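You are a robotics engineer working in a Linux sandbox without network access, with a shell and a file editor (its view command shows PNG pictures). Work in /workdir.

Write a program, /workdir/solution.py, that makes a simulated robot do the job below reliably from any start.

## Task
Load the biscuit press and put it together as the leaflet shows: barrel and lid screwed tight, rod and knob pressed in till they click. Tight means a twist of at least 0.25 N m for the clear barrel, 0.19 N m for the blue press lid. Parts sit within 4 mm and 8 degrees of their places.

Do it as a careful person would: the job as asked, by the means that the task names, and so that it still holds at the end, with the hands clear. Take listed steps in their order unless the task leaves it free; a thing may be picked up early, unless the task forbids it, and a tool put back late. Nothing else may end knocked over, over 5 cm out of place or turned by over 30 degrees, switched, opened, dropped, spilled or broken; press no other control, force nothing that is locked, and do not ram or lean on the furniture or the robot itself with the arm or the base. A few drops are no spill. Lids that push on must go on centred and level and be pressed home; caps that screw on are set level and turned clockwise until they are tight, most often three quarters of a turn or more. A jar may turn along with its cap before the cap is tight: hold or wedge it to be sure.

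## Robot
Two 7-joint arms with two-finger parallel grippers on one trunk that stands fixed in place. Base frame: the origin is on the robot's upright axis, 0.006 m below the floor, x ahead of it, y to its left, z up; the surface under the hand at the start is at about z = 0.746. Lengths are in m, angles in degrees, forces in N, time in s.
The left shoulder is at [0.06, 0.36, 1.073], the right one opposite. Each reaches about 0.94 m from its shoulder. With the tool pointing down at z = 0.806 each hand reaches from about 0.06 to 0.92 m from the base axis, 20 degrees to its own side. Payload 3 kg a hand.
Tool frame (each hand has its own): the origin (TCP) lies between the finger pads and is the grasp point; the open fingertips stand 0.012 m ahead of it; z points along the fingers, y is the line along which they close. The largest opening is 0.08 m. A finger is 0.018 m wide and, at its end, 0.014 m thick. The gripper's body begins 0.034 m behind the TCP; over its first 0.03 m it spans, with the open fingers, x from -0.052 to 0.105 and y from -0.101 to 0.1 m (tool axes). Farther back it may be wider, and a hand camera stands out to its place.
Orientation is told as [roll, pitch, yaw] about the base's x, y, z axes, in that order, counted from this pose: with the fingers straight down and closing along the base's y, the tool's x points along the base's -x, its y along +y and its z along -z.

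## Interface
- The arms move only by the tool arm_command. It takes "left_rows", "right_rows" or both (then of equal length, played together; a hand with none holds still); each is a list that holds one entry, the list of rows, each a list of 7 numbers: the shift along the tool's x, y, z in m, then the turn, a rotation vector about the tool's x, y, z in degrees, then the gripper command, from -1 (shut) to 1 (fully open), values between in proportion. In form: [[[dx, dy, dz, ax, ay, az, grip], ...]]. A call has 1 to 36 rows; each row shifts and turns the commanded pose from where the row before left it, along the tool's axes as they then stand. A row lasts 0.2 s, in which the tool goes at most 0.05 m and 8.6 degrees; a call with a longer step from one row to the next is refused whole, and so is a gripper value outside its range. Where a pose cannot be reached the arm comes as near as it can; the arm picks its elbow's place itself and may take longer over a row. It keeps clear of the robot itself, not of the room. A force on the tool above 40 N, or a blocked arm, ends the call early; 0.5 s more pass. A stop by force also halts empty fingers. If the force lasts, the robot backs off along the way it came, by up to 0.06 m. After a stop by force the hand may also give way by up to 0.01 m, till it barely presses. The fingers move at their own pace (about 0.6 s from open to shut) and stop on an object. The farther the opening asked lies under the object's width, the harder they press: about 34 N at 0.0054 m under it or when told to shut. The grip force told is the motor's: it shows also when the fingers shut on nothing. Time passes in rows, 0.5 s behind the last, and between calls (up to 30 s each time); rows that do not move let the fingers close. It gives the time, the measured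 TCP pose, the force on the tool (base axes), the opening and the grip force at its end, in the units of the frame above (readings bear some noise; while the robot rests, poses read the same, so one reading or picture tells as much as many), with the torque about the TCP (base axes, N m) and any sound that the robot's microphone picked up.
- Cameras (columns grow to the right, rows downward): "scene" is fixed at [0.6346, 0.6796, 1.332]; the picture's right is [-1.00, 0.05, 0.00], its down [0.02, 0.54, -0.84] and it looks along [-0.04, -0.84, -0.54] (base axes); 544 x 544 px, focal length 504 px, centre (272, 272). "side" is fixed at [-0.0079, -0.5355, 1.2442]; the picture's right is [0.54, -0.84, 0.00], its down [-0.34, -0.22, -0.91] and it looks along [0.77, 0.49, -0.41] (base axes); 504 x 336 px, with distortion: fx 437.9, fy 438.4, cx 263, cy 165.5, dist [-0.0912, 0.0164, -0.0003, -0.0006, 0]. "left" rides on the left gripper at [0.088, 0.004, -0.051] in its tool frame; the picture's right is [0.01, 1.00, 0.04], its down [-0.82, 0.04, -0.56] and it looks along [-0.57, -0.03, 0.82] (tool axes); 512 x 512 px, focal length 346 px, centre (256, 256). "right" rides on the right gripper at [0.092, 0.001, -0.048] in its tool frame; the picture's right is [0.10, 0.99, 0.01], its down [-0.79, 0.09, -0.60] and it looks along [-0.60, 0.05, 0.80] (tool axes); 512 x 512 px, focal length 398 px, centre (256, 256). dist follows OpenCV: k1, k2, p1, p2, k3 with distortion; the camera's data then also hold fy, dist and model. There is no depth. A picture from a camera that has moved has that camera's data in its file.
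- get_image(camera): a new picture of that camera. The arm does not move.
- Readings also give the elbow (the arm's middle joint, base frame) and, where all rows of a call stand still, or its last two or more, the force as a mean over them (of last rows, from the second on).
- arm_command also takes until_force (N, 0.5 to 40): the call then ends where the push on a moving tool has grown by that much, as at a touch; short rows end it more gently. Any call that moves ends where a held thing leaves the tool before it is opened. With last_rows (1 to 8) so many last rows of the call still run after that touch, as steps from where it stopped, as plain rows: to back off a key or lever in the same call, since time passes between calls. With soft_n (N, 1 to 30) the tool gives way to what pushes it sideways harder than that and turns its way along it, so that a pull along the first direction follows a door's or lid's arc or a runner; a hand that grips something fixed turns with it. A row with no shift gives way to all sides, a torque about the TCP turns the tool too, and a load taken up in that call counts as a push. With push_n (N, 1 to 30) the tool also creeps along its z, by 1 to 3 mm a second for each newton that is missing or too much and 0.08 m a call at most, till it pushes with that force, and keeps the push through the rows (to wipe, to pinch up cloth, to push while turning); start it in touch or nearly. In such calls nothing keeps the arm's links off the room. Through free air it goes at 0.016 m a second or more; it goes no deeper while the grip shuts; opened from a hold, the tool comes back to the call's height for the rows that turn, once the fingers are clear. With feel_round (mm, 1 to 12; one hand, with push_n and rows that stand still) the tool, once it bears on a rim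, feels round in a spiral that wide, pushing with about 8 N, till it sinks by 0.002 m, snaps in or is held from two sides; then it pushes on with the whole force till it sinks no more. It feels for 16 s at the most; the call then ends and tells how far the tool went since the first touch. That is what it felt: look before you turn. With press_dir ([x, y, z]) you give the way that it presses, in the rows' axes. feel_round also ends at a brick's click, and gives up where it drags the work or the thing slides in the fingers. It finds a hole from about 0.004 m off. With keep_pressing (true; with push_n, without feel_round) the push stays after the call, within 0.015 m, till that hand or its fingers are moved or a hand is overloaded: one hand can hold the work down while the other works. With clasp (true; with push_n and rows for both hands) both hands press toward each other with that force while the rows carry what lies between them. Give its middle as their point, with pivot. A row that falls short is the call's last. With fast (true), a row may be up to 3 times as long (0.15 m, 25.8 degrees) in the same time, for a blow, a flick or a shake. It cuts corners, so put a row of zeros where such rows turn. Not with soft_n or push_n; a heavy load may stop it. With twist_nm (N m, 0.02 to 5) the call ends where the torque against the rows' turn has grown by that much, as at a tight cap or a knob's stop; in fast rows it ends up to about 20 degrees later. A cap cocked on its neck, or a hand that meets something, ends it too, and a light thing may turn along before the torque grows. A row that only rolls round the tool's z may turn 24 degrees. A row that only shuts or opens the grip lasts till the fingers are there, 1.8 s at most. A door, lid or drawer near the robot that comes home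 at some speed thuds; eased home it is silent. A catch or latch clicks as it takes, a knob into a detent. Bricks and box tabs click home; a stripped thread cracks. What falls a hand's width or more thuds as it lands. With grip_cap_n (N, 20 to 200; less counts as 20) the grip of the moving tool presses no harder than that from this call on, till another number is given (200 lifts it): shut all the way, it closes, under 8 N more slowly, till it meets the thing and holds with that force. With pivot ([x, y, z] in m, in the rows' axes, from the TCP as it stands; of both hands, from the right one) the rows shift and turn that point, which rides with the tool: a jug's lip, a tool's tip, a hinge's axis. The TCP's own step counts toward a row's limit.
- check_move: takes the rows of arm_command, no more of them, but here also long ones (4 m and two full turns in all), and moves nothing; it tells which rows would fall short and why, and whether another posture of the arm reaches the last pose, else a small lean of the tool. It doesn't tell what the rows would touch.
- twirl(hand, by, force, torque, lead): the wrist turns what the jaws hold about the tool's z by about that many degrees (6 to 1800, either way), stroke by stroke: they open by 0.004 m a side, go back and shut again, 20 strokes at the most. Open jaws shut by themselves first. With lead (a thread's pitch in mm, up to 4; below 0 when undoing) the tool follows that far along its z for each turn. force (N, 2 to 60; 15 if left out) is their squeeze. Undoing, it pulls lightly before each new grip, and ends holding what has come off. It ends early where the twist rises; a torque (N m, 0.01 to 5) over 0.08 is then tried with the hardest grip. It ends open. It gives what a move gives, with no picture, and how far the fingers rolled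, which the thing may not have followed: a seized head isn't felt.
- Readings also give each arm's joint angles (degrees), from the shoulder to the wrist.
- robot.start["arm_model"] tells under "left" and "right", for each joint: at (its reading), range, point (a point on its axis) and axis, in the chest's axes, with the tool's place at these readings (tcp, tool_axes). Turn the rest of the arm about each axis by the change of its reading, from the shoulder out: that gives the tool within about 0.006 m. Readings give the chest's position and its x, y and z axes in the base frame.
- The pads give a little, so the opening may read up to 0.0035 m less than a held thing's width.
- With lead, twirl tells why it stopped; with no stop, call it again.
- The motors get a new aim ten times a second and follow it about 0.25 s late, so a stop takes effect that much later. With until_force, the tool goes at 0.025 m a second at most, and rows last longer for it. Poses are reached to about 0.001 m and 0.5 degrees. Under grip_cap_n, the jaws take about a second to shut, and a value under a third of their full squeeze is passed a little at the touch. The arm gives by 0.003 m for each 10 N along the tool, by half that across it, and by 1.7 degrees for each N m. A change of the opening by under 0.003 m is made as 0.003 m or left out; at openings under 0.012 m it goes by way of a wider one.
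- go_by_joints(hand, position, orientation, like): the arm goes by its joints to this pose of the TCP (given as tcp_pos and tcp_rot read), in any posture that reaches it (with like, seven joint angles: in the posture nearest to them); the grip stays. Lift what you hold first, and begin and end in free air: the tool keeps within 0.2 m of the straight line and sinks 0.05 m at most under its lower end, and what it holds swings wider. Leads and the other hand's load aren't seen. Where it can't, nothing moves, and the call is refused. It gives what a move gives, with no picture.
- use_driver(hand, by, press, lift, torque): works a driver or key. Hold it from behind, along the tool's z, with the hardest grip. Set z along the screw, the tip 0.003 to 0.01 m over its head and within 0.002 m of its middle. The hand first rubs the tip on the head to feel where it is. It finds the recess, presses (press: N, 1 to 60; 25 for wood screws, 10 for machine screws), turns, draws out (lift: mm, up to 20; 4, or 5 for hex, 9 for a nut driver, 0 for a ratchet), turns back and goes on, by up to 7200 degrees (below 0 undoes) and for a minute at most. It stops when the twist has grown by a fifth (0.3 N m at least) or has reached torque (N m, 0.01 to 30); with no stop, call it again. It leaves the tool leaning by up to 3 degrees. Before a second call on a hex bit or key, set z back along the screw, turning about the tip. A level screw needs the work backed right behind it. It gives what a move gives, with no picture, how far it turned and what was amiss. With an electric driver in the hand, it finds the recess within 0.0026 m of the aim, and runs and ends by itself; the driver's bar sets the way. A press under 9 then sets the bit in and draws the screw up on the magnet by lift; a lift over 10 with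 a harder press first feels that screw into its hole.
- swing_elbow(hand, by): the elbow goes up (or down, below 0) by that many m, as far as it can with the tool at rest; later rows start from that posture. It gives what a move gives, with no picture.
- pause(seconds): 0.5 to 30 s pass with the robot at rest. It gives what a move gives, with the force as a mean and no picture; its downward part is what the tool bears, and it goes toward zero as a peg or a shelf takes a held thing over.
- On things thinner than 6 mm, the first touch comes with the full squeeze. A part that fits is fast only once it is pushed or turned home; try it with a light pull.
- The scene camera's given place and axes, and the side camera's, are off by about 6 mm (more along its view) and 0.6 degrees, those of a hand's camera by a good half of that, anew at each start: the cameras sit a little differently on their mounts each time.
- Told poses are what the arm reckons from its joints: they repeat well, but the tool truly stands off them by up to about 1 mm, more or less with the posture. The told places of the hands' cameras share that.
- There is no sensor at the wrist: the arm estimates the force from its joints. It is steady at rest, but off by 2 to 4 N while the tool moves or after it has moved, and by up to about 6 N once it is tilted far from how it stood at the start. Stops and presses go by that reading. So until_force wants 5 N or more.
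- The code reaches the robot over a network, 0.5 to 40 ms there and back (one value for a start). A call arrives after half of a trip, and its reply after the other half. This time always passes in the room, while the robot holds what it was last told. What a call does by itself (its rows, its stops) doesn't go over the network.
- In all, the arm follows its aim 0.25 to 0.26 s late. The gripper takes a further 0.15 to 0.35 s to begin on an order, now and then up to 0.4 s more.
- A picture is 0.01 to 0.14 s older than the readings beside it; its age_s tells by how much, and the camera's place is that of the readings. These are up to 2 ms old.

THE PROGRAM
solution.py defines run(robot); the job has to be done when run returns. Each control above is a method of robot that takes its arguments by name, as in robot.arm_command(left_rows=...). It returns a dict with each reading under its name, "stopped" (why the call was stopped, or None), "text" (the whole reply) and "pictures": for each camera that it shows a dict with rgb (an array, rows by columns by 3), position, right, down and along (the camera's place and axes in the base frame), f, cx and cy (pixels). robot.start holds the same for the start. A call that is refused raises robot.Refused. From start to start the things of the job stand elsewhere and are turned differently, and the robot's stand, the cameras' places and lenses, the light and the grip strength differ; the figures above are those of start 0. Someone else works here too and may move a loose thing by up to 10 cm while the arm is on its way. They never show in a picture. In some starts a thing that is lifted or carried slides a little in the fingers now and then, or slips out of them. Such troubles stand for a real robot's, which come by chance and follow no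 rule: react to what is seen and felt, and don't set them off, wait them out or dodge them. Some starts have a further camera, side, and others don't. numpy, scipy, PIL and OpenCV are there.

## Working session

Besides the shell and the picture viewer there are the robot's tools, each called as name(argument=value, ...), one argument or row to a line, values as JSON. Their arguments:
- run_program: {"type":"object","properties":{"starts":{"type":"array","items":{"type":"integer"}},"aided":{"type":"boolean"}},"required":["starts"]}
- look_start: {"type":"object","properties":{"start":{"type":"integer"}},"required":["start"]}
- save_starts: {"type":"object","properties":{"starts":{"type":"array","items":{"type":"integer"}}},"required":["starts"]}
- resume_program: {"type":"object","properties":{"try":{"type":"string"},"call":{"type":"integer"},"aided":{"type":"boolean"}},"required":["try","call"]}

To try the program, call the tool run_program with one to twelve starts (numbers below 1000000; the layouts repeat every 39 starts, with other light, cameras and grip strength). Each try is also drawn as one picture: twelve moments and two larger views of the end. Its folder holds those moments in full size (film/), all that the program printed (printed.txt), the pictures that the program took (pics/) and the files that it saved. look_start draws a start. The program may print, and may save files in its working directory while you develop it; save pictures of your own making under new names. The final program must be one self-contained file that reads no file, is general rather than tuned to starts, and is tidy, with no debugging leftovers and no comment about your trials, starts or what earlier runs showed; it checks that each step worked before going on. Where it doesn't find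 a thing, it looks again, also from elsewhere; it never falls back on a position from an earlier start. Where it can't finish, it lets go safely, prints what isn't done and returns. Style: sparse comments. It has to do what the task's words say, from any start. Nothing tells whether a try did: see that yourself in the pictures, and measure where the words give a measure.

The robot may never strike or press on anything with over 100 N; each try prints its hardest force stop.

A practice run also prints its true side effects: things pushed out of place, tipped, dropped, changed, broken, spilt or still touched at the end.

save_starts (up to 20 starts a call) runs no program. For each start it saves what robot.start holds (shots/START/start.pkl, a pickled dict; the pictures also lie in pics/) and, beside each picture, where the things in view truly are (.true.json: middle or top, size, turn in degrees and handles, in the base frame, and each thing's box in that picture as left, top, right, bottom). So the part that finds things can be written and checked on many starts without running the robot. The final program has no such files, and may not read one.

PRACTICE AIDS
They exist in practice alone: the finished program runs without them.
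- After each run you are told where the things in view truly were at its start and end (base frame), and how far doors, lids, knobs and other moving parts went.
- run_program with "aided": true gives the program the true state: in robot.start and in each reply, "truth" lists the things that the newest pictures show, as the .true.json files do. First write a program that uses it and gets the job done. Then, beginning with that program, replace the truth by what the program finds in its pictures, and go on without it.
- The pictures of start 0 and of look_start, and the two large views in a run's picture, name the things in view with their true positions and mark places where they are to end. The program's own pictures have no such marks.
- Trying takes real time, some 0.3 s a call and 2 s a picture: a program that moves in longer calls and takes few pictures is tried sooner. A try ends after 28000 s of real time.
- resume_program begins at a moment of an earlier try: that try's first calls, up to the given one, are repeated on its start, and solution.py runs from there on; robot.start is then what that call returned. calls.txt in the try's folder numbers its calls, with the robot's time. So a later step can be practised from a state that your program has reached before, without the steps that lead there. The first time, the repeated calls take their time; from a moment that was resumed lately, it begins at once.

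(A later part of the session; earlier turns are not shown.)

View /tmp/v.png

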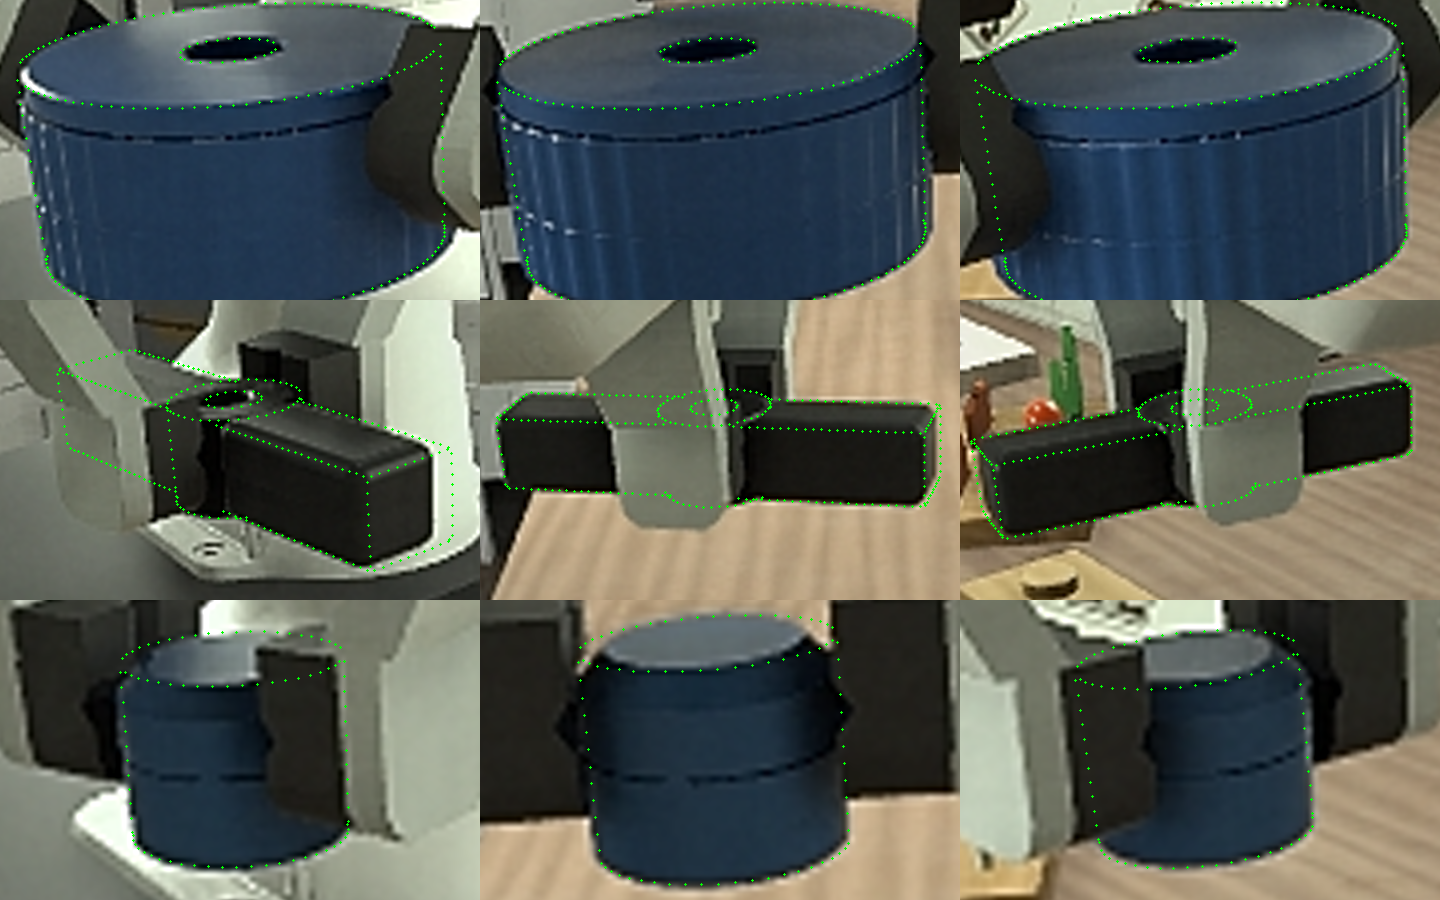

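```bash
cd /workdir && wc -l dev/*.py && cat dev/core.py
```

```text
   25 dev/base0.py
   46 dev/base1.py
  240 dev/core.py
  108 dev/dbg.py
   24 dev/dbg_old.py
  141 dev/find.py
   18 dev/main.py
  142 dev/parts.py
  138 dev/plan.py
  222 dev/scene.py
  666 dev/task.py
  134 dev/view.py
 1904 total
"""Loads and assembles the biscuit press with two arms, guided by the hand cameras."""
import collections
import contextlib
import functools
import itertools

import cv2
import numpy as np
from scipy import ndimage
from scipy.spatial import cKDTree
from scipy.spatial.transform import Rotation

X, Y, Z = np.eye(3)
OPEN = 0.08
TABLE = 0.746


class Trouble(Exception):
    """A step did not work out."""


class Cramped(Trouble):
    """The hand has no room or no reach for a move."""


# Poses are 4 x 4 matrices in the base frame; angles are in degrees.

def unit(v):
    return v / np.maximum(np.linalg.norm(v, axis=-1, keepdims=True), 1e-12)


def shift(v):
    pose = np.eye(4)
    pose[:3, 3] = v
    return pose


def turn(vector, about=(0, 0, 0)):
    pose = np.eye(4)
    pose[:3, :3] = cv2.Rodrigues(np.radians(np.array(vector, float)))[0]
    pose[:3, 3] = about - pose[:3, :3] @ about
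    return pose


def apply(pose, points):
    return points @ pose[:3, :3].T + pose[:3, 3]


def between(a, b):
    """Shift and rotation vector that lead from pose a to pose b, in a's axes."""
    step = np.linalg.solve(a, b)
    return step[:3, 3], Rotation.from_matrix(step[:3, :3]).as_rotvec(degrees=True)


def tool_pose(point, yaw=0, tilt=0):
    """Fingers down and closing level. A positive tilt raises the camera's side."""
    return shift(point) @ turn(Z * yaw) @ turn(Y * (180 + tilt))


def raised(pose, height):
    return shift(Z * height) @ pose


def backed(tool, length):
    return tool @ shift(-Z * length)


def heading(vector):
    return np.degrees(np.arctan2(vector[1], vector[0]))


def subdivide(start, goals, step, swing):
    path = []
    for goal in goals:
        travel = goal[:3, 3] - start[:3, 3]
        spin = between(start, goal)[1]
        count = int(max(np.linalg.norm(travel) / step, np.linalg.norm(spin) / swing) - 1e-6) + 1
        path += [shift(travel * i / count) @ start @ turn(spin * i / count) for i in range(1, count + 1)]
        start = goal
    return path


class Chain:
    """Kinematics of one arm, for many postures at once."""

    REST = np.array([0, 0, 0, 120, 0, 60, -45.0])

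    def __init__(self, model, start):
        chest = shift(start["chest position"])
        chest[:3, :3] = np.transpose(start["chest axes"])
        tool = shift(model["tcp"])
        tool[:3, :3] = np.transpose(model["tool_axes"])
        self.tool = chest @ tool
        self.points = apply(chest, np.array(model["point"]))
        self.axes = unit(np.array(model["axis"]) @ chest[:3, :3].T)
        self.at = np.array(model["at"])
        self.low, self.high = np.transpose(model["range"]) + [[8], [-8]]
        self.low[3], self.low[4], self.high[4] = 42, -125, 125  # elbow not quite stretched, wrist not flipped

    def forward(self, joints):
        pose = np.tile(np.eye(4), (len(joints), 1, 1))
        points, axes = [], []
        for point, axis, angle in zip(self.points, self.axes, np.radians(joints - self.at).T):
            points.append(pose[:, :3, :3] @ point + pose[:, :3, 3])
            axes.append(pose[:, :3, :3] @ axis)
            link = np.tile(np.eye(4), (len(joints), 1, 1))
            link[:, :3, :3] = Rotation.from_rotvec(angle[:, None] * axis).as_matrix()
            link[:, :3, 3] = point - link[:, :3, :3] @ point
            pose = pose @ link
        return pose @ self.tool, np.stack(points, 1), np.stack(axes, 1)

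    def solve(self, goals, rounds=36):
        """Joint angles for each goal, and by how much they miss it."""
        goals = np.reshape(goals, (-1, 4, 4))
        joints = np.tile(self.REST, (len(goals), 1))
        for i in range(rounds):
            tool, points, axes = self.forward(joints)
            spin = Rotation.from_matrix(goals[:, :3, :3] @ tool[:, :3, :3].transpose(0, 2, 1)).as_rotvec()
            error = np.hstack([goals[:, :3, 3] - tool[:, :3, 3], 0.2 * spin])
            rates = np.concatenate([np.cross(axes, tool[:, None, :3, 3] - points), 0.2 * axes], 2)
            jacobian = rates.transpose(0, 2, 1)
            relax = np.radians(self.REST - joints)[..., None] * (0.15 if i < rounds - 6 else 0)
            relax[:, 6] = 0
            step = relax + rates @ np.linalg.solve(jacobian @ rates + 2e-4 * np.eye(6),
                                                   error[..., None] - jacobian @ relax)
            step = np.degrees(step[..., 0])
            joints += step / np.maximum(1, np.abs(step).max(1, keepdims=True) / 20)
            joints[:, :6] = np.clip(joints[:, :6], self.low[:6], self.high[:6])
        joints[:, 6] = (joints[:, 6] - self.REST[6] + 180) % 360 - 180 + self.REST[6]
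        overwound = np.abs(joints[:, 6] - joints[:, 6].clip(self.low[6], self.high[6]))
        return joints, np.linalg.norm(error, axis=1) + 0.0012 * overwound


class Arm:
    def __init__(self, rig, side):
        self.rig, self.side = rig, side
        self.sign = 1 if side == "left" else -1
        self.chain = Chain(rig.reply["arm_model"][side], rig.reply)
        self.aim = self.pose
        self.opening = OPEN
        self.load = {}  # held parts, with their poses in the tool frame
        picture = rig.reply["pictures"][side]
        self.eye = apply(np.linalg.inv(self.pose), np.array(picture["position"]))
        along = picture["along"] @ self.pose[:3, :3]
        self.pitch = np.degrees(np.arctan2(-along[0], along[2]))
        self.mount_error, self.mount_slack = np.zeros(6), (0.003, 0.35)

    def reading(self, name):
        return np.array(self.rig.reply[f"{self.side}_{name}"])

    @property
    def pose(self):
        roll, pitch, yaw = self.reading("tcp_rot")
        return shift(self.reading("tcp_pos")) @ turn(Z * yaw) @ turn(Y * pitch) @ turn(X * roll) @ turn(Y * 180)

    @property
    def width(self):
        return float(self.reading("gripper_width"))

    @property
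    def other(self):
        return next(arm for arm in self.rig.arms if arm is not self)

    @property
    def gripping(self):
        return self.width > 0.002 and self.reading("finger_force") > 0.5

    def follow(self, path, **options):
        """Plays one row per pose; returns False if the arm stopped early."""
        grip = float(min(1, 2 * self.opening / OPEN - 1))
        alarms = 0
        while path:
            piece, path = path[:36], path[36:]
            rows = [[*np.concatenate(between(a, b)).tolist(), grip] for a, b in zip([self.aim, *piece], piece)]
            self.aim = piece[-1]
            if self.rig.command(**{f"{self.side}_rows": [rows]}, **options):
                continue
            if not self.load or "left the tool" not in str(self.rig.reply["stopped"]):
                return False
            alarms += 1  # a light grip on a soft part gives false ones
            if not self.gripping or alarms > 12:
                raise Trouble(f"the {list(self.load)[-1].name} slipped out of the fingers")
            left = [np.linalg.norm(np.hstack(between(self.aim, pose)) * np.repeat([300, 1], 3)) for pose in piece]
            path = subdivide(self.aim, piece[np.argmin(left):], 0.045, 8.5) + path
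        return True

    def move(self, *goals, step=0.045, swing=8.4, **options):
        return self.follow(subdivide(self.aim, goals, step, swing), **options)

    def nudge(self, vector, **options):
        return self.move(shift(vector) @ self.aim, **options)

    def trim(self, goal, **options):
        """Moves by what the readings show to be left, which takes out the arm's lag."""
        self.aim = self.pose
        return self.move(goal, **options)

    def lower(self, goal):
        """Goes gently down to the goal; returns False if the tool comes to bear on something first."""
        while not self.trim(goal, step=0.002, until_force=5) and self.pose[2, 3] > goal[2, 3] + 0.0015:
            level = self.pose[2, 3]
            self.nudge(-Z * 0.003, step=0.001)  # the force reading alone gives false alarms
            if level - self.pose[2, 3] < 0.0013:
                self.nudge(Z * 0.003)
                return False
        return True

    def feel_in(self):
        """Presses down and circles until the held part sinks onto the one below."""
        self.follow([self.aim] * 10, push_n=8, feel_round=5, press_dir=(-self.pose[2, :3]).tolist())
        self.aim = self.pose

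    def jaws(self, opening):
        self.opening = min(opening, OPEN)
        return self.follow([self.aim])

    def view(self):
        self.follow([self.aim])  # a picture is older than its pose, so the arm has to be at rest
        picture = self.rig.robot.get_image(camera=self.side)["pictures"][self.side]
        return View(picture, self.pose, self.width, self.mount_error)


class Rig:
    def __init__(self, robot):
        self.robot, self.reply = robot, robot.start
        self.clicks = 0
        self.arms = [Arm(self, "left"), Arm(self, "right")]

    def command(self, **arguments):
        self.reply = self.robot.arm_command(**arguments)
        self.clicks += any(word in str(self.reply.get("heard")) for word in ("snap", "click"))
        cut = self.reply["stopped"] or any("out of reach" in key for key in self.reply)
        for arm in self.arms:
            for part, grip in arm.load.items():
                part.pose = arm.pose @ grip
            if cut:
                arm.aim = arm.pose
        return not cut
```

```bash
cd /workdir && cat dev/parts.py dev/view.py
```

```text
# Colour classes: ranges of log(red / green), log(blue / green) and log(brightness / the picture's median).
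GREY = (-0.2, 0.2), (-0.25, 0.2), (-0.9, 1.5)
CLEAR = (-0.15, 0.18), (-0.22, 0.15), (-0.6, 0.7)
WHITE = (-0.16, 0.18), (-0.28, 0.15), (-0.15, 1.5)
BLACK = (-0.2, 0.2), (-0.22, 0.2), (-2.5, -0.05)
GOLD = (-0.08, 0.55), (-2.2, -0.25), (-1.4, 1.5)
TAN = (0, 0.45), (-1.3, -0.25), (-0.7, 1.2)
RED = (0.45, 2.2), (-1.2, 0.35), (-1.8, 0.8)
BLUE = (-1.2, -0.08), (0.15, 1), (-1.4, 1)
MIRROR = (-0.2, 0.45), (-0.7, 0.2), (-1, 1.5)

# Nominal shapes in mm, as tubes (inner radius, outer radius, bottom, top); one common scale is measured.
SHAPES = {
    "foot": dict(tubes=[(24.3, 28.65, 12.5, 25), (20, 28.65, 0, 12.5)], colour=GREY),
    "disc": dict(tubes=[(0, 23.45, 0, 2.8)], colour=GOLD, stand=31),
    "barrel": dict(tubes=[(21, 23, 0, 100), (0, 23.8, 0.5, 9), (0, 23.8, 91, 99.5)], colour=CLEAR),
    "dough": dict(tubes=[(0, 19.3, 0, 79.5)], colour=TAN),
    "piston": dict(tubes=[(0, 20.1, 0, 10), (6.3, 10.4, 10, 28)], colour=WHITE),
    "rod": dict(tubes=[(0, 5.9, 0, 65.5), (0, 3.75, 65.5, 92)], colour=MIRROR, stand=4),
    "lid": dict(tubes=[(6.5, 27.8, 0, 25.8)], colour=BLUE),
    "collar": dict(tubes=[(6.5, 11.65, 0, 17.8)], colour=RED),
    "handle": dict(tubes=[(4.5, 10.7, 0, 15.8)], colour=BLACK, bar=(41.7, 8, 7)),
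    "knob": dict(tubes=[(0, 11.65, 0, 18.7)], colour=BLUE),
}


class Part:
    """A part of the press. Its pose is that of its middle, with z along its axis."""

    scale = 1.0

    def __init__(self, name, tubes, colour, stand=0, bar=None):
        self.name, self.colour, self.stand, self.bar = name, colour, stand, bar
        self.tubes = np.array(tubes, float)
        self.tubes[:, 2:] -= self.tubes[:, 3].max() / 2
        self.reversible = name in ("disc", "barrel", "dough", "collar", "handle")
        self.pose = None

    @property
    def centre(self):
        return self.pose[:3, 3].copy()

    @property
    def length(self):
        return mm(2 * self.tubes[:, 3].max())

    @property
    def radius(self):
        return mm(self.tubes[:, 1].max())

    @property
    def lying(self):
        return abs(self.pose[2, 2]) < 0.7

    @property
    def directed(self):
        """Whether it matters how the part is turned on the table."""
        return self.lying or bool(self.bar)

    def faces(self):
        """For each face that the part can rest on, the usual one first, the ways it may be turned."""
        yaws = [turn(Z * yaw) for yaw in range(0, 180 if self.reversible else 360, 10)]
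        upright, lying = yaws if self.bar else yaws[:1], [yaw @ turn(X * 90) for yaw in yaws]
        faces = [lying, upright] if self.name == "barrel" else [upright, lying]
        return faces + [[turn(X * 180)]] * (not self.reversible)

    def holds(self, local, margin):
        """Which points (nominal mm, in the part's frame) lie in the part grown by the margin."""
        spread, height = np.hypot(local[..., 0], local[..., 1]), local[..., 2]
        inside = (np.abs(local) < np.add(self.bar, margin)).all(-1) if self.bar else False
        for inner, outer, bottom, top in self.tubes + np.array([-1, 1, -1, 1]) * margin:
            inside = inside | (spread > inner) & (spread < outer) & (height > bottom) & (height < top)
        return inside

    def gaps(self, points, pose):
        """How far the points lie outside the part's bounds."""
        x, y, z = np.abs(apply(np.linalg.inv(pose), points)).T
        spread = np.hypot((x - mm(self.bar[0] - 7)).clip(0) if self.bar else x, y)
        return np.hypot((spread - self.radius).clip(0), (z - self.length / 2).clip(0))

    def hides(self, points, eye, pose, margin=-0.25):
        local, eye = (apply(np.linalg.inv(pose), p) / mm(1) for p in (points, eye))
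        steps = np.linspace(0.8, 10, 40)[:, None, None] ** 2
        return self.holds(local + unit(eye - local) * steps, margin).any(0)

    def outline(self, pose, eye, spacing):
        """Points and directions of the edges that show from the eye."""
        toward = apply(np.linalg.inv(pose), eye) / mm(1)
        points, tangents = [], []

        def line(a, b):
            count = max(2, int(np.linalg.norm(b - a) / spacing))
            points.append(np.linspace(a, b, 2 * count + 1)[1::2])
            tangents.append(np.tile(unit(b - a), (count, 1)))

        for inner, outer, bottom, top in self.tubes:
            for radius in filter(None, (inner, outer)):
                spokes = circle(np.linspace(0, 360, max(12, int(6.3 * radius / spacing)), endpoint=False))
                points += [radius * spokes + Z * bottom, radius * spokes + Z * top]
                tangents += [np.cross(Z, spokes)] * 2
            spread = np.hypot(*toward[:2])
            for radius in (outer, inner * (self.colour is CLEAR)):
                if 0 < radius < spread:
                    for side in circle(heading(toward) + np.degrees(np.arccos(radius / spread)) * np.array([-1, 1])):
                        line(radius * side + Z * bottom, radius * side + Z * top)
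        if self.bar:
            box = corners(np.negative(self.bar), self.bar)
            for a, b in itertools.combinations(box, 2):
                if (a != b).sum() == 1:
                    line(a, b)
        points, tangents = apply(pose, mm(np.concatenate(points))), np.concatenate(tangents) @ pose[:3, :3].T
        shown = np.linalg.norm(np.cross(tangents, unit(eye - points)), axis=1) > 0.3
        if self.colour is not CLEAR:
            shown &= ~self.hides(points, eye, pose)
        return points[shown], tangents[shown]

    def surface(self, pose=None):
        """Points spread over the outside."""
        points = [corners(np.negative(self.bar), self.bar) * [share, 1, 1] for share in np.linspace(0.3, 1, 5) if self.bar]
        for _, outer, bottom, top in self.tubes:
            rim = outer * circle(np.linspace(0, 360, int(outer) + 4, endpoint=False))
            points += [rim + Z * height for height in np.linspace(bottom, top, int((top - bottom) / 9) + 2)]
        return apply(self.pose if pose is None else pose, mm(np.concatenate(points)))

    def patch(self, pose):
        """Points that show the part's colour."""
        inner, outer, bottom, top = self.tubes[0]
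        if self.bar or abs(pose[2, 2]) < 0.7:
            return apply(pose, mm(np.linspace(-0.7, 0.7, 12)[:, None] * (X * self.bar[0] if self.bar else Z * -bottom)))
        height = (top + bottom) / 2 + np.sign(pose[2, 2]) * max(0, (top - bottom) / 2 - 3)
        return apply(pose, mm(circle(np.arange(0, 360, 30)) * max(0.7 * outer, (inner + outer) / 2) + Z * height))


def mm(nominal):
    return nominal * Part.scale / 1000


def circle(angles):
    angles = np.radians(angles)
    return np.stack([np.cos(angles), np.sin(angles), 0 * angles], -1)


def corners(low, high):
    return np.stack(np.meshgrid(*np.transpose([low, high])), -1).reshape(-1, 3)


def finger_boxes(width):
    """Opposite corners of the pads and of the fingers above them, in the tool frame."""
    boxes = np.array([[[-9, 0, -5], [9, 14, 12]], [[-10.5, 2, -34], [10.5, 25, -5]]]) / 1000 + Y * width / 2
    return np.sort(np.concatenate([boxes, boxes * [1, -1, 1]]), axis=1)


def sample(image, pixels):
    flat = np.zeros((pixels.size // 512 + 1, 256, 2), np.float32)
    flat.reshape(-1)[:pixels.size] = pixels.reshape(-1)
    values = cv2.remap(image, flat, None, cv2.INTER_LINEAR).reshape(-1, *image.shape[2:])
    return values[:pixels.size // 2].reshape(pixels.shape[:-1] + image.shape[2:])


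def vertex(before, at, after):
    """Where between three samples their parabola is lowest."""
    return np.clip((before - after) / (2 * (before + after - 2 * at) + 1e-6), -0.5, 0.5)


class View:
    """One picture of a hand camera. The error of its mount (shift and turn, tool axes) is shared with its other pictures."""

    def __init__(self, picture, tool, width, error):
        self.tool, self.width, self.error = tool, width, error
        self.told = shift(picture["position"])
        self.told[:3, :3] = np.transpose([picture["right"], picture["down"], picture["along"]])
        self.focal, self.centre = picture["f"], np.array([picture["cx"], picture["cy"]]) - 0.5
        self.image = np.asarray(picture["rgb"], np.float32)
        self.mount(error)
        self.free = np.zeros(self.image.shape[:2], np.float32)
        self.free[3:-3, 3:-3] = 1
        for low, high in finger_boxes(width):
            self.blank(apply(tool, corners(low - 0.003, high + 0.003)))

    def mount(self, error):
        self.position = self.told[:3, 3] + self.tool[:3, :3] @ error[:3]
        self.axes = (turn(self.tool[:3, :3] @ error[3:]) @ self.told)[:3, :3].T

    def displace(self, vector):
        self.told = shift(vector) @ self.told
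        self.mount(self.error)

    def project(self, points):
        local = (points - self.position) @ self.axes.T
        return self.focal * local[..., :2] / np.maximum(local[..., 2:], 0.005) + self.centre

    def rays(self, pixels):
        return (pixels - self.centre) / self.focal @ self.axes[:2] + self.axes[2]

    def normals(self, points, tangents):
        along = unit(self.project(points + tangents * 1e-4) - self.project(points))
        return along[:, ::-1] * [1, -1]

    def blank(self, points):
        cv2.fillConvexPoly(self.free, cv2.convexHull(self.project(points).astype(np.int32)), 0)

    def sees(self, points):
        return sample(self.free, self.project(points)) > 0.99

    def hues(self):
        smooth = cv2.GaussianBlur(self.image, (0, 0), 1) + 8
        light = smooth.mean(2)
        return np.log(np.dstack([smooth[..., 0] / smooth[..., 1], smooth[..., 2] / smooth[..., 1], light / np.median(light[::4, ::4])]))

    def likeness(self, colour, pixels):
        low, high = np.transpose(colour).astype(np.float32)
        hues = sample(self.hues, pixels)
        from_above = self.axes[2, 2] < -0.55  # the sides of things lie in shade
        beyond = np.maximum(low - hues, hues - high).clip(0) @ np.float32([12, 8, 3 * from_above])
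        return (1 - beyond).clip(0)

    def shows_table(self, points):
        """Which of the points fall on pixels of the table's colour."""
        middle = square(20, 0.0075) * [1, 3, 1] + [0.6, 0, TABLE]
        middle = middle[self.sees(middle)]
        if not len(middle):
            return np.zeros(len(points), bool)
        table = np.median(sample(self.hues, self.project(middle)), 0)
        return (np.abs(sample(self.hues, self.project(points)) - table) < [0.08, 0.1, 0.6]).all(1)

    def grain(self):
        """The doubled angle of the edges' normals, as vectors whose length saturates with contrast."""
        smooth = cv2.GaussianBlur(np.sqrt(self.image + 8), (0, 0), 1)
        du, dv = cv2.Sobel(smooth, -1, 1, 0, scale=1 / 8), cv2.Sobel(smooth, -1, 0, 1, scale=1 / 8)
        uu, vv, uv = (cv2.GaussianBlur(product.mean(2), (0, 0), 0.8) for product in (du * du, dv * dv, du * dv))
        return np.dstack([uu - vv, 2 * uv]) / (uu + vv + 0.1 ** 2)[..., None]


def stereo(view, others):
    """Sweeps level planes through pictures taken side by side; gives the table's height and the points above it."""
    def detail(one):
        light = np.sqrt(one.image + 8)
        return cv2.GaussianBlur(light, (0, 0), 0.9) - cv2.GaussianBlur(light, (0, 0), 5)

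    def height(index):
        return view.position[2] - 1 / (0.7 + 0.06 * index)

    def landing(pixels, level):
        rays = view.rays(pixels)
        return view.position + rays * ((level - view.position[2]) / rays[:, 2])[:, None]

    frame = np.float32([[128, 64], [384, 64], [384, 256], [128, 256]])
    levels = height(np.arange(135))
    own, details = detail(view), [detail(other) for other in others]
    costs = []
    for level in levels:
        cost, valid = 0, view.free
        for other, image in zip(others, details):
            warp = cv2.getPerspectiveTransform(np.float32(other.project(landing(frame, level))), frame), own.shape[1::-1]
            cost = cost + cv2.absdiff(cv2.warpPerspective(image, *warp), own)
            valid = valid * cv2.warpPerspective(other.free, *warp, flags=cv2.INTER_NEAREST)
        costs.append(cv2.blur(cv2.transform(cost, np.ones((1, 3))) + 1000 * (1 - valid), (7, 7))[::2, ::2].copy())
    costs = np.array(costs)

    near = np.flatnonzero(np.abs(levels - TABLE) < 0.045)
    judged = costs[near].max(0) < 15
    votes = np.log(costs[near][:, judged] + 0.01).mean(1)
    top = 1 + votes[1:-1].argmin()
    table = height(near[top] + vertex(*votes[top - 1:top + 2]))

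    best = 1 + costs[1:-1].argmin(0)
    around = np.take_along_axis(costs, best + np.arange(-1, 2)[:, None, None], 0)
    rival = np.where(np.abs(np.arange(len(levels), dtype=np.int16)[:, None, None] - np.int16(best)) > 3, costs, 99).min(0)
    sure = judged & (around[1] < 0.7 * rival) & (around[1] < 0.65 * costs[levels < table + 0.005].min(0))
    rows, columns = np.nonzero(cv2.filterSpeckles(np.int16(best * sure), 0, 14, 1)[0])
    level = height(best + vertex(*around))[rows, columns]
    return table, landing(2.0 * np.stack([columns, rows], 1), level)
```

```bash
cd /workdir && sed -n 1,340p dev/task.py
```

```text
# In nominal mm: the width at which a part is gripped; how far below its top the pads' middle goes when it stands and
# when it lies; the part that it enters or goes over; the part that bears it, and how far its bottom ends above that
# one's; and how much higher it stands before it is screwed or pressed home.
Fitting = collections.namedtuple("Fitting", "width depth depth_lying mate base seat proud")
FITTINGS = {
    "foot": Fitting(57.5, 10, 9, None, None, 0, 0),
    "disc": Fitting(46.5, 2, 1.5, "foot", "foot", 12, 0),
    "barrel": Fitting(47, 13, 18, "foot", "foot", 15, 6),
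    "dough": Fitting(38.5, 14, 32, "barrel", "foot", 15, 0),
    "piston": Fitting(20, 1.5, 3, "barrel", "foot", 95, 0),
    "rod": Fitting(8, 15, 42, "piston", "piston", 12, 1.3),
    "lid": Fitting(56.5, 8, 9, "rod", "foot", 105, 6.5),
    "collar": Fitting(23, 0.5, 5, "rod", "foot", 131, 0),
    "handle": Fitting(22, 4, 5, "rod", "rod", 66, 0),
    "knob": Fitting(23, 4, 5, "rod", "rod", 83, 1),
}
TILTS = 0, 10, -10, 20, -20, 30, -28, 40
SIDEWAYS = 90, 80, 100, 70, 110, 60, 120
YAWS = range(-180, 180, 15)
BEARINGS = np.array([35, 72, 110])
BARREL_HOLD = (100, 90, 110, 120), (88, 83)
LID_YAWS, LID_TILT = (68, 80, 56, 92), 43
PITCH = 0.003
TIGHT = 0.55


def top_of(part):
    if part.pose[2, 2] > 0.9:
        return apply(part.pose, Z * part.length / 2)
    return part.centre + Z * (part.surface()[:, 2].max() - part.centre[2])


def pads_at(point, yaw, tilt):
    return backed(tool_pose(point, yaw, tilt), 0.0035)


class Job:
    def __init__(self, robot):
        Part.scale = 1.0
        self.rig = Rig(robot)
        self.arms = self.rig.arms
        self.scene = Scene()
        self.plan = Planner(self.scene)
        self.parts, self.press = self.scene.parts, self.scene.press

    # Looking

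    def survey(self, aside=0.0):
        stations = []
        for arm in self.arms:
            self.plan.park(arm.other)
            for x, y, lean in ((0.45, 0.36, 52), (0.6, 0.38, 22), (0.6, 0.13, 22), (0.45, 0.1, 52), (0.38, 0.13, 12), (0.38, 0.38, 12)):
                tool = self.plan.station(arm, x + aside, y + aside, lean)
                views = []
                with contextlib.suppress(Cramped):
                    for step in (-X, 0 * X, Y * arm.sign):
                        self.plan.travel(arm, shift(step * 0.045) @ tool, OPEN)
                        views.append(arm.view())
                    stations.append((views[1], views[0], views[2]))
        self.plan.park(arm)
        self.scene.read(stations)

    def view(self, arm):
        view = arm.view()
        for low, high in finger_boxes(arm.other.width):
            box = apply(arm.other.pose, corners(low - 0.001, high + 0.001))
            if ((box - view.position) @ view.axes[2]).min() > 0.02:
                view.blank(box)
        return view

    def circle_round(self, arm, part, tool, near=0.05):
        """Two pictures down the tool's axis, rolled against each other, so that the camera's errors cancel."""
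        aimed = shift(top_of(part) - tool[:3, 3]) @ tool
        options = [(400 * extra + 0.5 * (90 - abs(roll)), arm,
                    [backed(aimed, near + extra) @ turn(Z * angle) for angle in np.linspace(roll, 0, 7)])
                   for extra in (0, 0.025, 0.055, 0.1, 0.16) for roll in (90, -90, 60, -60, 35, -35)]
        poses = self.plan.go(options, OPEN)[1]
        first = self.view(arm)
        if not arm.move(poses[-1], swing=15):
            raise Trouble(f"the {arm.side} arm stopped on its way")
        return [first, self.view(arm)]

    def locate(self, arm, part, tool):
        views = self.circle_round(arm, part, tool)
        result = fit([part], views, [0.01, 0.01, 0.0007, 0, 0, 5 * part.directed, 0.01], arm.mount_slack, roam=0.012)
        if result.score < 0.3 or result.worst < 0.2:
            self.scene.mistakes[part].append(part.centre)
            raise Trouble(f"the {part.name} is not where it was seen")
        part.pose = result.motion @ part.pose

    def fit_press(self, views, freedom, **options):
        marks = [part for part in self.press if part.name not in ("disc", "barrel", "dough")]
        result = fit(marks or self.press, views, freedom, cover=self.press, **options)
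        if result.score < 0.2:
            raise Trouble("the press is not where it was")
        return result.motion

    def locate_press(self, arm, views):
        motion = self.fit_press(views, [0.01, 0.01, 0, 0, 0, 0, 0], slack=arm.mount_slack, roam=0.012)
        for part in self.press:
            part.pose = motion @ part.pose

    def astray(self, view, reach):
        """How far off its reckoned place, sideways and upward, the view shows the press."""
        axes = turn(Z * heading(self.press[0].centre - view.position))[:3, :3]
        return self.fit_press([view], [0, reach, reach, 0, 0, 0, 0], axes=axes, roam=reach)[:3, 3]

    def side_view(self, view):
        """Shifts the view into line with the press, which takes out the error of the camera's place."""
        view.displace(-self.astray(view, 0.003))
        return view

    def side_views(self, watcher, point):
        views = []
        for bearing in watcher.sign * BEARINGS:
            self.plan.watch(watcher, point, bearing)
            views.append(self.view(watcher))
        self.locate_press(watcher, views)
        return [self.side_view(view) for view in views]

    def sight(self, arm, mate, views):
        """Measures how the held part really stands to its mate; it may have slid or turned in the fingers."""
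        (part, grip), = arm.load.items()
        own = arm.view()
        mate.pose = self.refined(mate, views)[0]
        found = []
        for pitch, slide in itertools.product(range(-24, 25, 4), np.arange(-1, 9) * 0.003):
            pose = raised(arm.pose @ turn(Y * pitch) @ grip, -slide)
            score, best = settle(part, views, pose, 0.0015)
            trust = (1 - 0.08 * bool(pitch) - 0.08 * bool(slide)) * (1 - 0.004 * abs(pitch))
            found.append((trust * (score + settle(part, [own], pose, 0.0015)[0]), best))
        part.pose = max(found, key=lambda item: item[0])[1]
        result = fit([part], views, [0.002, 0.002, 0.002, 0.5, 2, 0.5, 0], axes=arm.pose[:3, :3], roam=0)
        if result.score < 0.2:
            raise Trouble(f"the {part.name} is not to be seen in the fingers")
        grip = np.linalg.solve(arm.pose, result.motion @ part.pose)
        grip[1, 3] = np.clip(grip[1, 3], -0.002, 0.002)
        arm.load = {part: grip}

    def refined(self, part, views):
        """The pose of a part of the press within its play, and how well it matches there."""
        lean = 1.5 * (part.name == "rod")
        part.pose = settle(part, views, part.pose, 0.003, self.press)[1]
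        result = fit([part], views, [0.001, 0.001, 0.001, lean, lean, 10 * part.directed, 0], cover=self.press, roam=0)
        return result.motion @ part.pose, result.score

    def calibrate(self, arm):
        """Fits the camera's mount and the parts' scale to pictures of the foot from all round."""
        foot = self.parts["foot"]
        self.plan.park(arm.other)
        views = (self.circle_round(arm, foot, tool_pose(foot.centre, 0), 0.15)
                 + self.circle_round(arm, foot, tool_pose(foot.centre, 30 * arm.sign))
                 + self.circle_round(arm, foot, tool_pose(foot.centre, -170 * arm.sign)))
        result = fit([foot], views, [0.01, 0.01, 0, 0, 0, 0, 0.01], arm.mount_slack, roam=0.012)
        if result.worst < 0.35:
            raise Trouble("the foot is not where it was put")
        foot.pose = result.motion @ foot.pose
        Part.scale *= 1 + result.growth / 2
        arm.mount_error += result.mount
        arm.mount_slack = (0.0005, 0.05)

    def touch_table(self, spot):
        start = spot + Z * (self.scene.table + 0.03)
        options = [(0, arm, [tool_pose(start, yaw), tool_pose(start - Z * 0.018, yaw)]) for arm in self.arms for yaw in YAWS]
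        arm, (tool, _) = self.plan.go(options, 0)
        missed = arm.lower(raised(tool, -0.035))
        level = arm.pose[2, 3] - 0.012
        arm.trim(tool)
        if missed:
            raise Trouble("the table is not where it was seen")
        self.scene.set_table(level)

    # Taking and putting

    def grasps(self, part, tilts, skews):
        """Costs and tool poses for taking the part as it rests. Fingers that come askew turn the part as they shut."""
        fitting = FITTINGS[part.name]
        if part.lying:
            ends = [part.pose[:3, 2], -part.pose[:3, 2]][:1 + part.reversible]
            for end, tilt, roll, skew in itertools.product(ends, (45, 0, -15, -25, -30, -36), (0, 8, -8, 15, -15, 22, -22), skews):
                point = part.centre + end * (part.length / 2 - mm(fitting.depth_lying))
                tool = turn(end * roll, point) @ pads_at(point, heading(end) + skew + 180 * (tilt <= 0), tilt)
                yield 1.5 * abs(roll) + 2 * abs(skew) - 0.5 * abs(tilt), tool
        else:
            along = heading(part.pose[:3, 0])
            yaws = [(skew, along + skew + half) for skew in (*skews, 11, -11) for half in (0, 180)]
            for (skew, yaw), tilt in itertools.product(yaws if part.bar else [(0, yaw) for yaw in YAWS], tilts):
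                yield abs(tilt - tilts[0]) + 2 * abs(skew), pads_at(top_of(part) - Z * mm(fitting.depth), yaw, tilt)

    def choose_grasp(self, part, tilts, skews, arms, decide):
        floor = self.scene.table + mm(25.5 * bool(part.stand)) + 0.0015
        for margin in (0.016 + 0.0005 * max(skews), 0.007):
            opening = min(OPEN, mm(FITTINGS[part.name].width) + margin)
            options = []
            for cost, tool in self.grasps(part, tilts, skews):
                tips = lowest(finger_boxes(opening), tool)
                poses = [raised(tool, top_of(part)[2] + 0.012 - tips), raised(tool, max(0, floor - tips))]
                options += [(cost + 2000 * max(0, floor - tips), arm, poses) for arm in arms]
            with contextlib.suppress(Cramped):
                return decide(options, opening, [part])
        raise Cramped(f"there is no room to take the {part.name}")

    def pick(self, part, tilts, skews, arms):
        arm, (_, tool) = self.choose_grasp(part, tilts, skews, arms, self.plan.rank)[0]
        self.locate(arm, part, tool)
        arm, (above, tool) = self.choose_grasp(part, tilts, skews, [arm], self.plan.go)
        opening = arm.opening
        self.reach(arm, tool, above)
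        if top_of(part)[2] < self.scene.table + 0.005:
            arm.lower(raised(tool, -0.006))
            arm.nudge(Z * 0.0015)
        if not self.grip(arm, part):
            arm.jaws(opening)
            arm.move(above)
            raise Trouble(f"the fingers missed the {part.name}")
        if part.reversible and (tool[:3, 3] - part.centre) @ part.pose[:3, 2] < 0:
            part.pose = part.pose @ turn(X * 180)
        # The pads centre the part and line it up.
        grip = np.linalg.solve(arm.pose, part.pose)
        axis = grip[:3, 2]
        grip = turn(np.degrees(np.cross(axis, unit(axis * [1, 0, 1])))) @ grip
        arm.load = {part: shift(-Y * grip[1, 3]) @ grip}
        if not arm.nudge(Z * 0.03, step=0.01):
            raise Trouble(f"the {part.name} did not come up")
        return arm

    def reach(self, arm, goal, retreat):
        """Moves the open fingers round something, and backs out if they meet it."""
        for _ in range(2):
            if arm.trim(goal, step=0.005, until_force=7):
                return
        arm.move(retreat)
        raise Trouble("something is in the fingers' way")

    def grip(self, arm, part, width=None):
        width = mm(width or FITTINGS[part.name].width)
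        if part.name != "dough":
            arm.jaws(0)
            return abs(arm.width - width) < 0.0045
        # The dough dents, so the fingers are driven to a width rather than shut, each time from out of touch.
        width -= 0.0035
        for _ in range(4):
            arm.jaws(width + 0.0065)
            arm.jaws(width)
            forces = []
            for _ in range(4):
                arm.follow([arm.aim] * 4)
                forces.append(arm.reading("finger_force"))
            if np.median(forces[1:]) > 1.4:
                return True
            width -= (2.3 - np.median(forces[1:])) / 650
        return False

    def release(self, arm, rise=0.03):
        arm.load = {}
        arm.jaws(arm.width + 0.014)
        arm.nudge(Z * rise, step=0.015)

    def holders(self, spot, gone):
        """The arms that have room to hold the barrel from the side at that spot, once those parts are gone."""
        point = [*spot[:2], self.scene.table + mm(90) - 0.02]
        for arm in self.arms:
            with contextlib.suppress(Cramped):
                yield self.plan.rank(self.holds(arm, point, *BARREL_HOLD), OPEN, gone, alone=True)[0][0]

    def work_spots(self, part, gone):
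        spots = itertools.islice(self.scene.free_spots((0.48, 0), [part], apart=0.1), 10)
        return sorted(spots, key=lambda spot: -len([*self.holders(spot, [part, *gone])]))

    def set_down(self, arm, spots=()):
        """Puts the held part on a free spot: upright, or on its side if it is held by its lower end."""
        (part, grip), = arm.load.items()
        part.stand = 0
        rest = np.linalg.inv(grip)
        if rest[2, 2] > 0.2:
            rest = turn(unit(np.cross(Z, rest[:3, 2])) * 90) @ rest
        options = []
        for rank, spot in zip(range(5), itertools.chain(spots, self.scene.free_spots((0.5, 0.25 * arm.sign), [part]))):
            for yaw in YAWS:
                tool = self.scene.resting(part, shift(spot) @ turn(Z * yaw) @ rest @ grip) @ np.linalg.inv(grip)
                tool = raised(tool, max(0, self.scene.table + 0.005 - lowest(body_boxes(arm), tool)))
                options.append((25 * rank, arm, [raised(tool, 0.03), tool]))
        tool = self.plan.go(options, arm.width + 0.014)[1][1]
        arm.lower(raised(tool, -0.002))
        part.pose = self.scene.resting(part, shift(part.centre - (tool @ grip)[:3, 3]) @ tool @ grip)
        self.release(arm, 0.04)

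    def take(self, part, lying_too=False, arms=()):
        """Picks a part up the way its fitting needs, by way of a free spot if it lies wrong or is hard to get at."""
        cleared = [part, *self.press]
        for _ in range(7):
            self.withdraw()
            if part.pose is None:
                raise Trouble(f"the {part.name} is not to be seen")
            inverted = part.pose[2, 2] < -0.7 and not part.reversible
            if not inverted and (lying_too or not part.lying):
                with contextlib.suppress(Cramped):
                    tilts = {"barrel": (0,), "lid": (LID_TILT,)}.get(part.name, TILTS)
                    return self.pick(part, tilts, (0,), arms or self.arms)
            neighbours = [other for other in self.scene.placed() if other not in cleared and not other.stand
                          and np.linalg.norm(other.centre - part.centre) < 0.14]
            neighbours.sort(key=lambda other: np.linalg.norm(other.centre - part.centre))
            for one, tilts, skews in [(part, (47, 42) if inverted else TILTS, (0,)),
                                      *[(one, (*TILTS, 47), (0, 20, -20, 35, -35)) for one in (part, *neighbours)]]:
                with contextlib.suppress(Cramped):
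                    arm = self.pick(one, tilts, skews, self.arms)
                    break
            else:
                break
            cleared.append(one)
            self.set_down(arm)
        raise Trouble(f"the {part.name} cannot be taken")

    def summit(self):
        return max(top_of(part)[2] for part in self.press)

    def seat(self, part, loose=False):
        """The height of the part's middle in the press."""
        fitting = FITTINGS[part.name]
        base = self.parts.get(fitting.base)
        bottom = base.centre[2] - base.length / 2 if base and base.name != "foot" else self.scene.table
        return bottom + mm(fitting.seat + loose * fitting.proud) + part.length / 2

    def entry(self, arm, mate, yaw):
        """The tool pose that holds the part upright over its mate, level with the top of the press."""
        (part, grip), = arm.load.items()
        tool = np.linalg.inv(grip)
        return shift([*top_of(mate)[:2], self.summit() + part.length / 2]) @ turn(Z * (yaw + 90 - heading(tool[:3, 1]))) @ tool

    def present(self, arm, mate):
        """Holds the part over its mate and has the other hand look at both; returns the tool's yaw."""
        part, = arm.load
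        # The hand keeps out of the watcher's way; the handle goes crosswise to the hand that will steady the rod.
        hand = np.concatenate([corners(*box) for box in body_boxes(arm)])
        options = []
        for yaw in YAWS:
            entry = self.entry(arm, mate, yaw)
            bulk = (hand @ entry[:3, :3].T @ circle(arm.other.sign * BEARINGS).T).max()
            options.append((500 * bulk + 5 * bool(part.bar) * abs((yaw + 90) % 180 - 90), arm, [raised(entry, 0.03)]))
        yaw = heading(self.plan.go(options, arm.width)[1][0][:3, 1]) - 90
```

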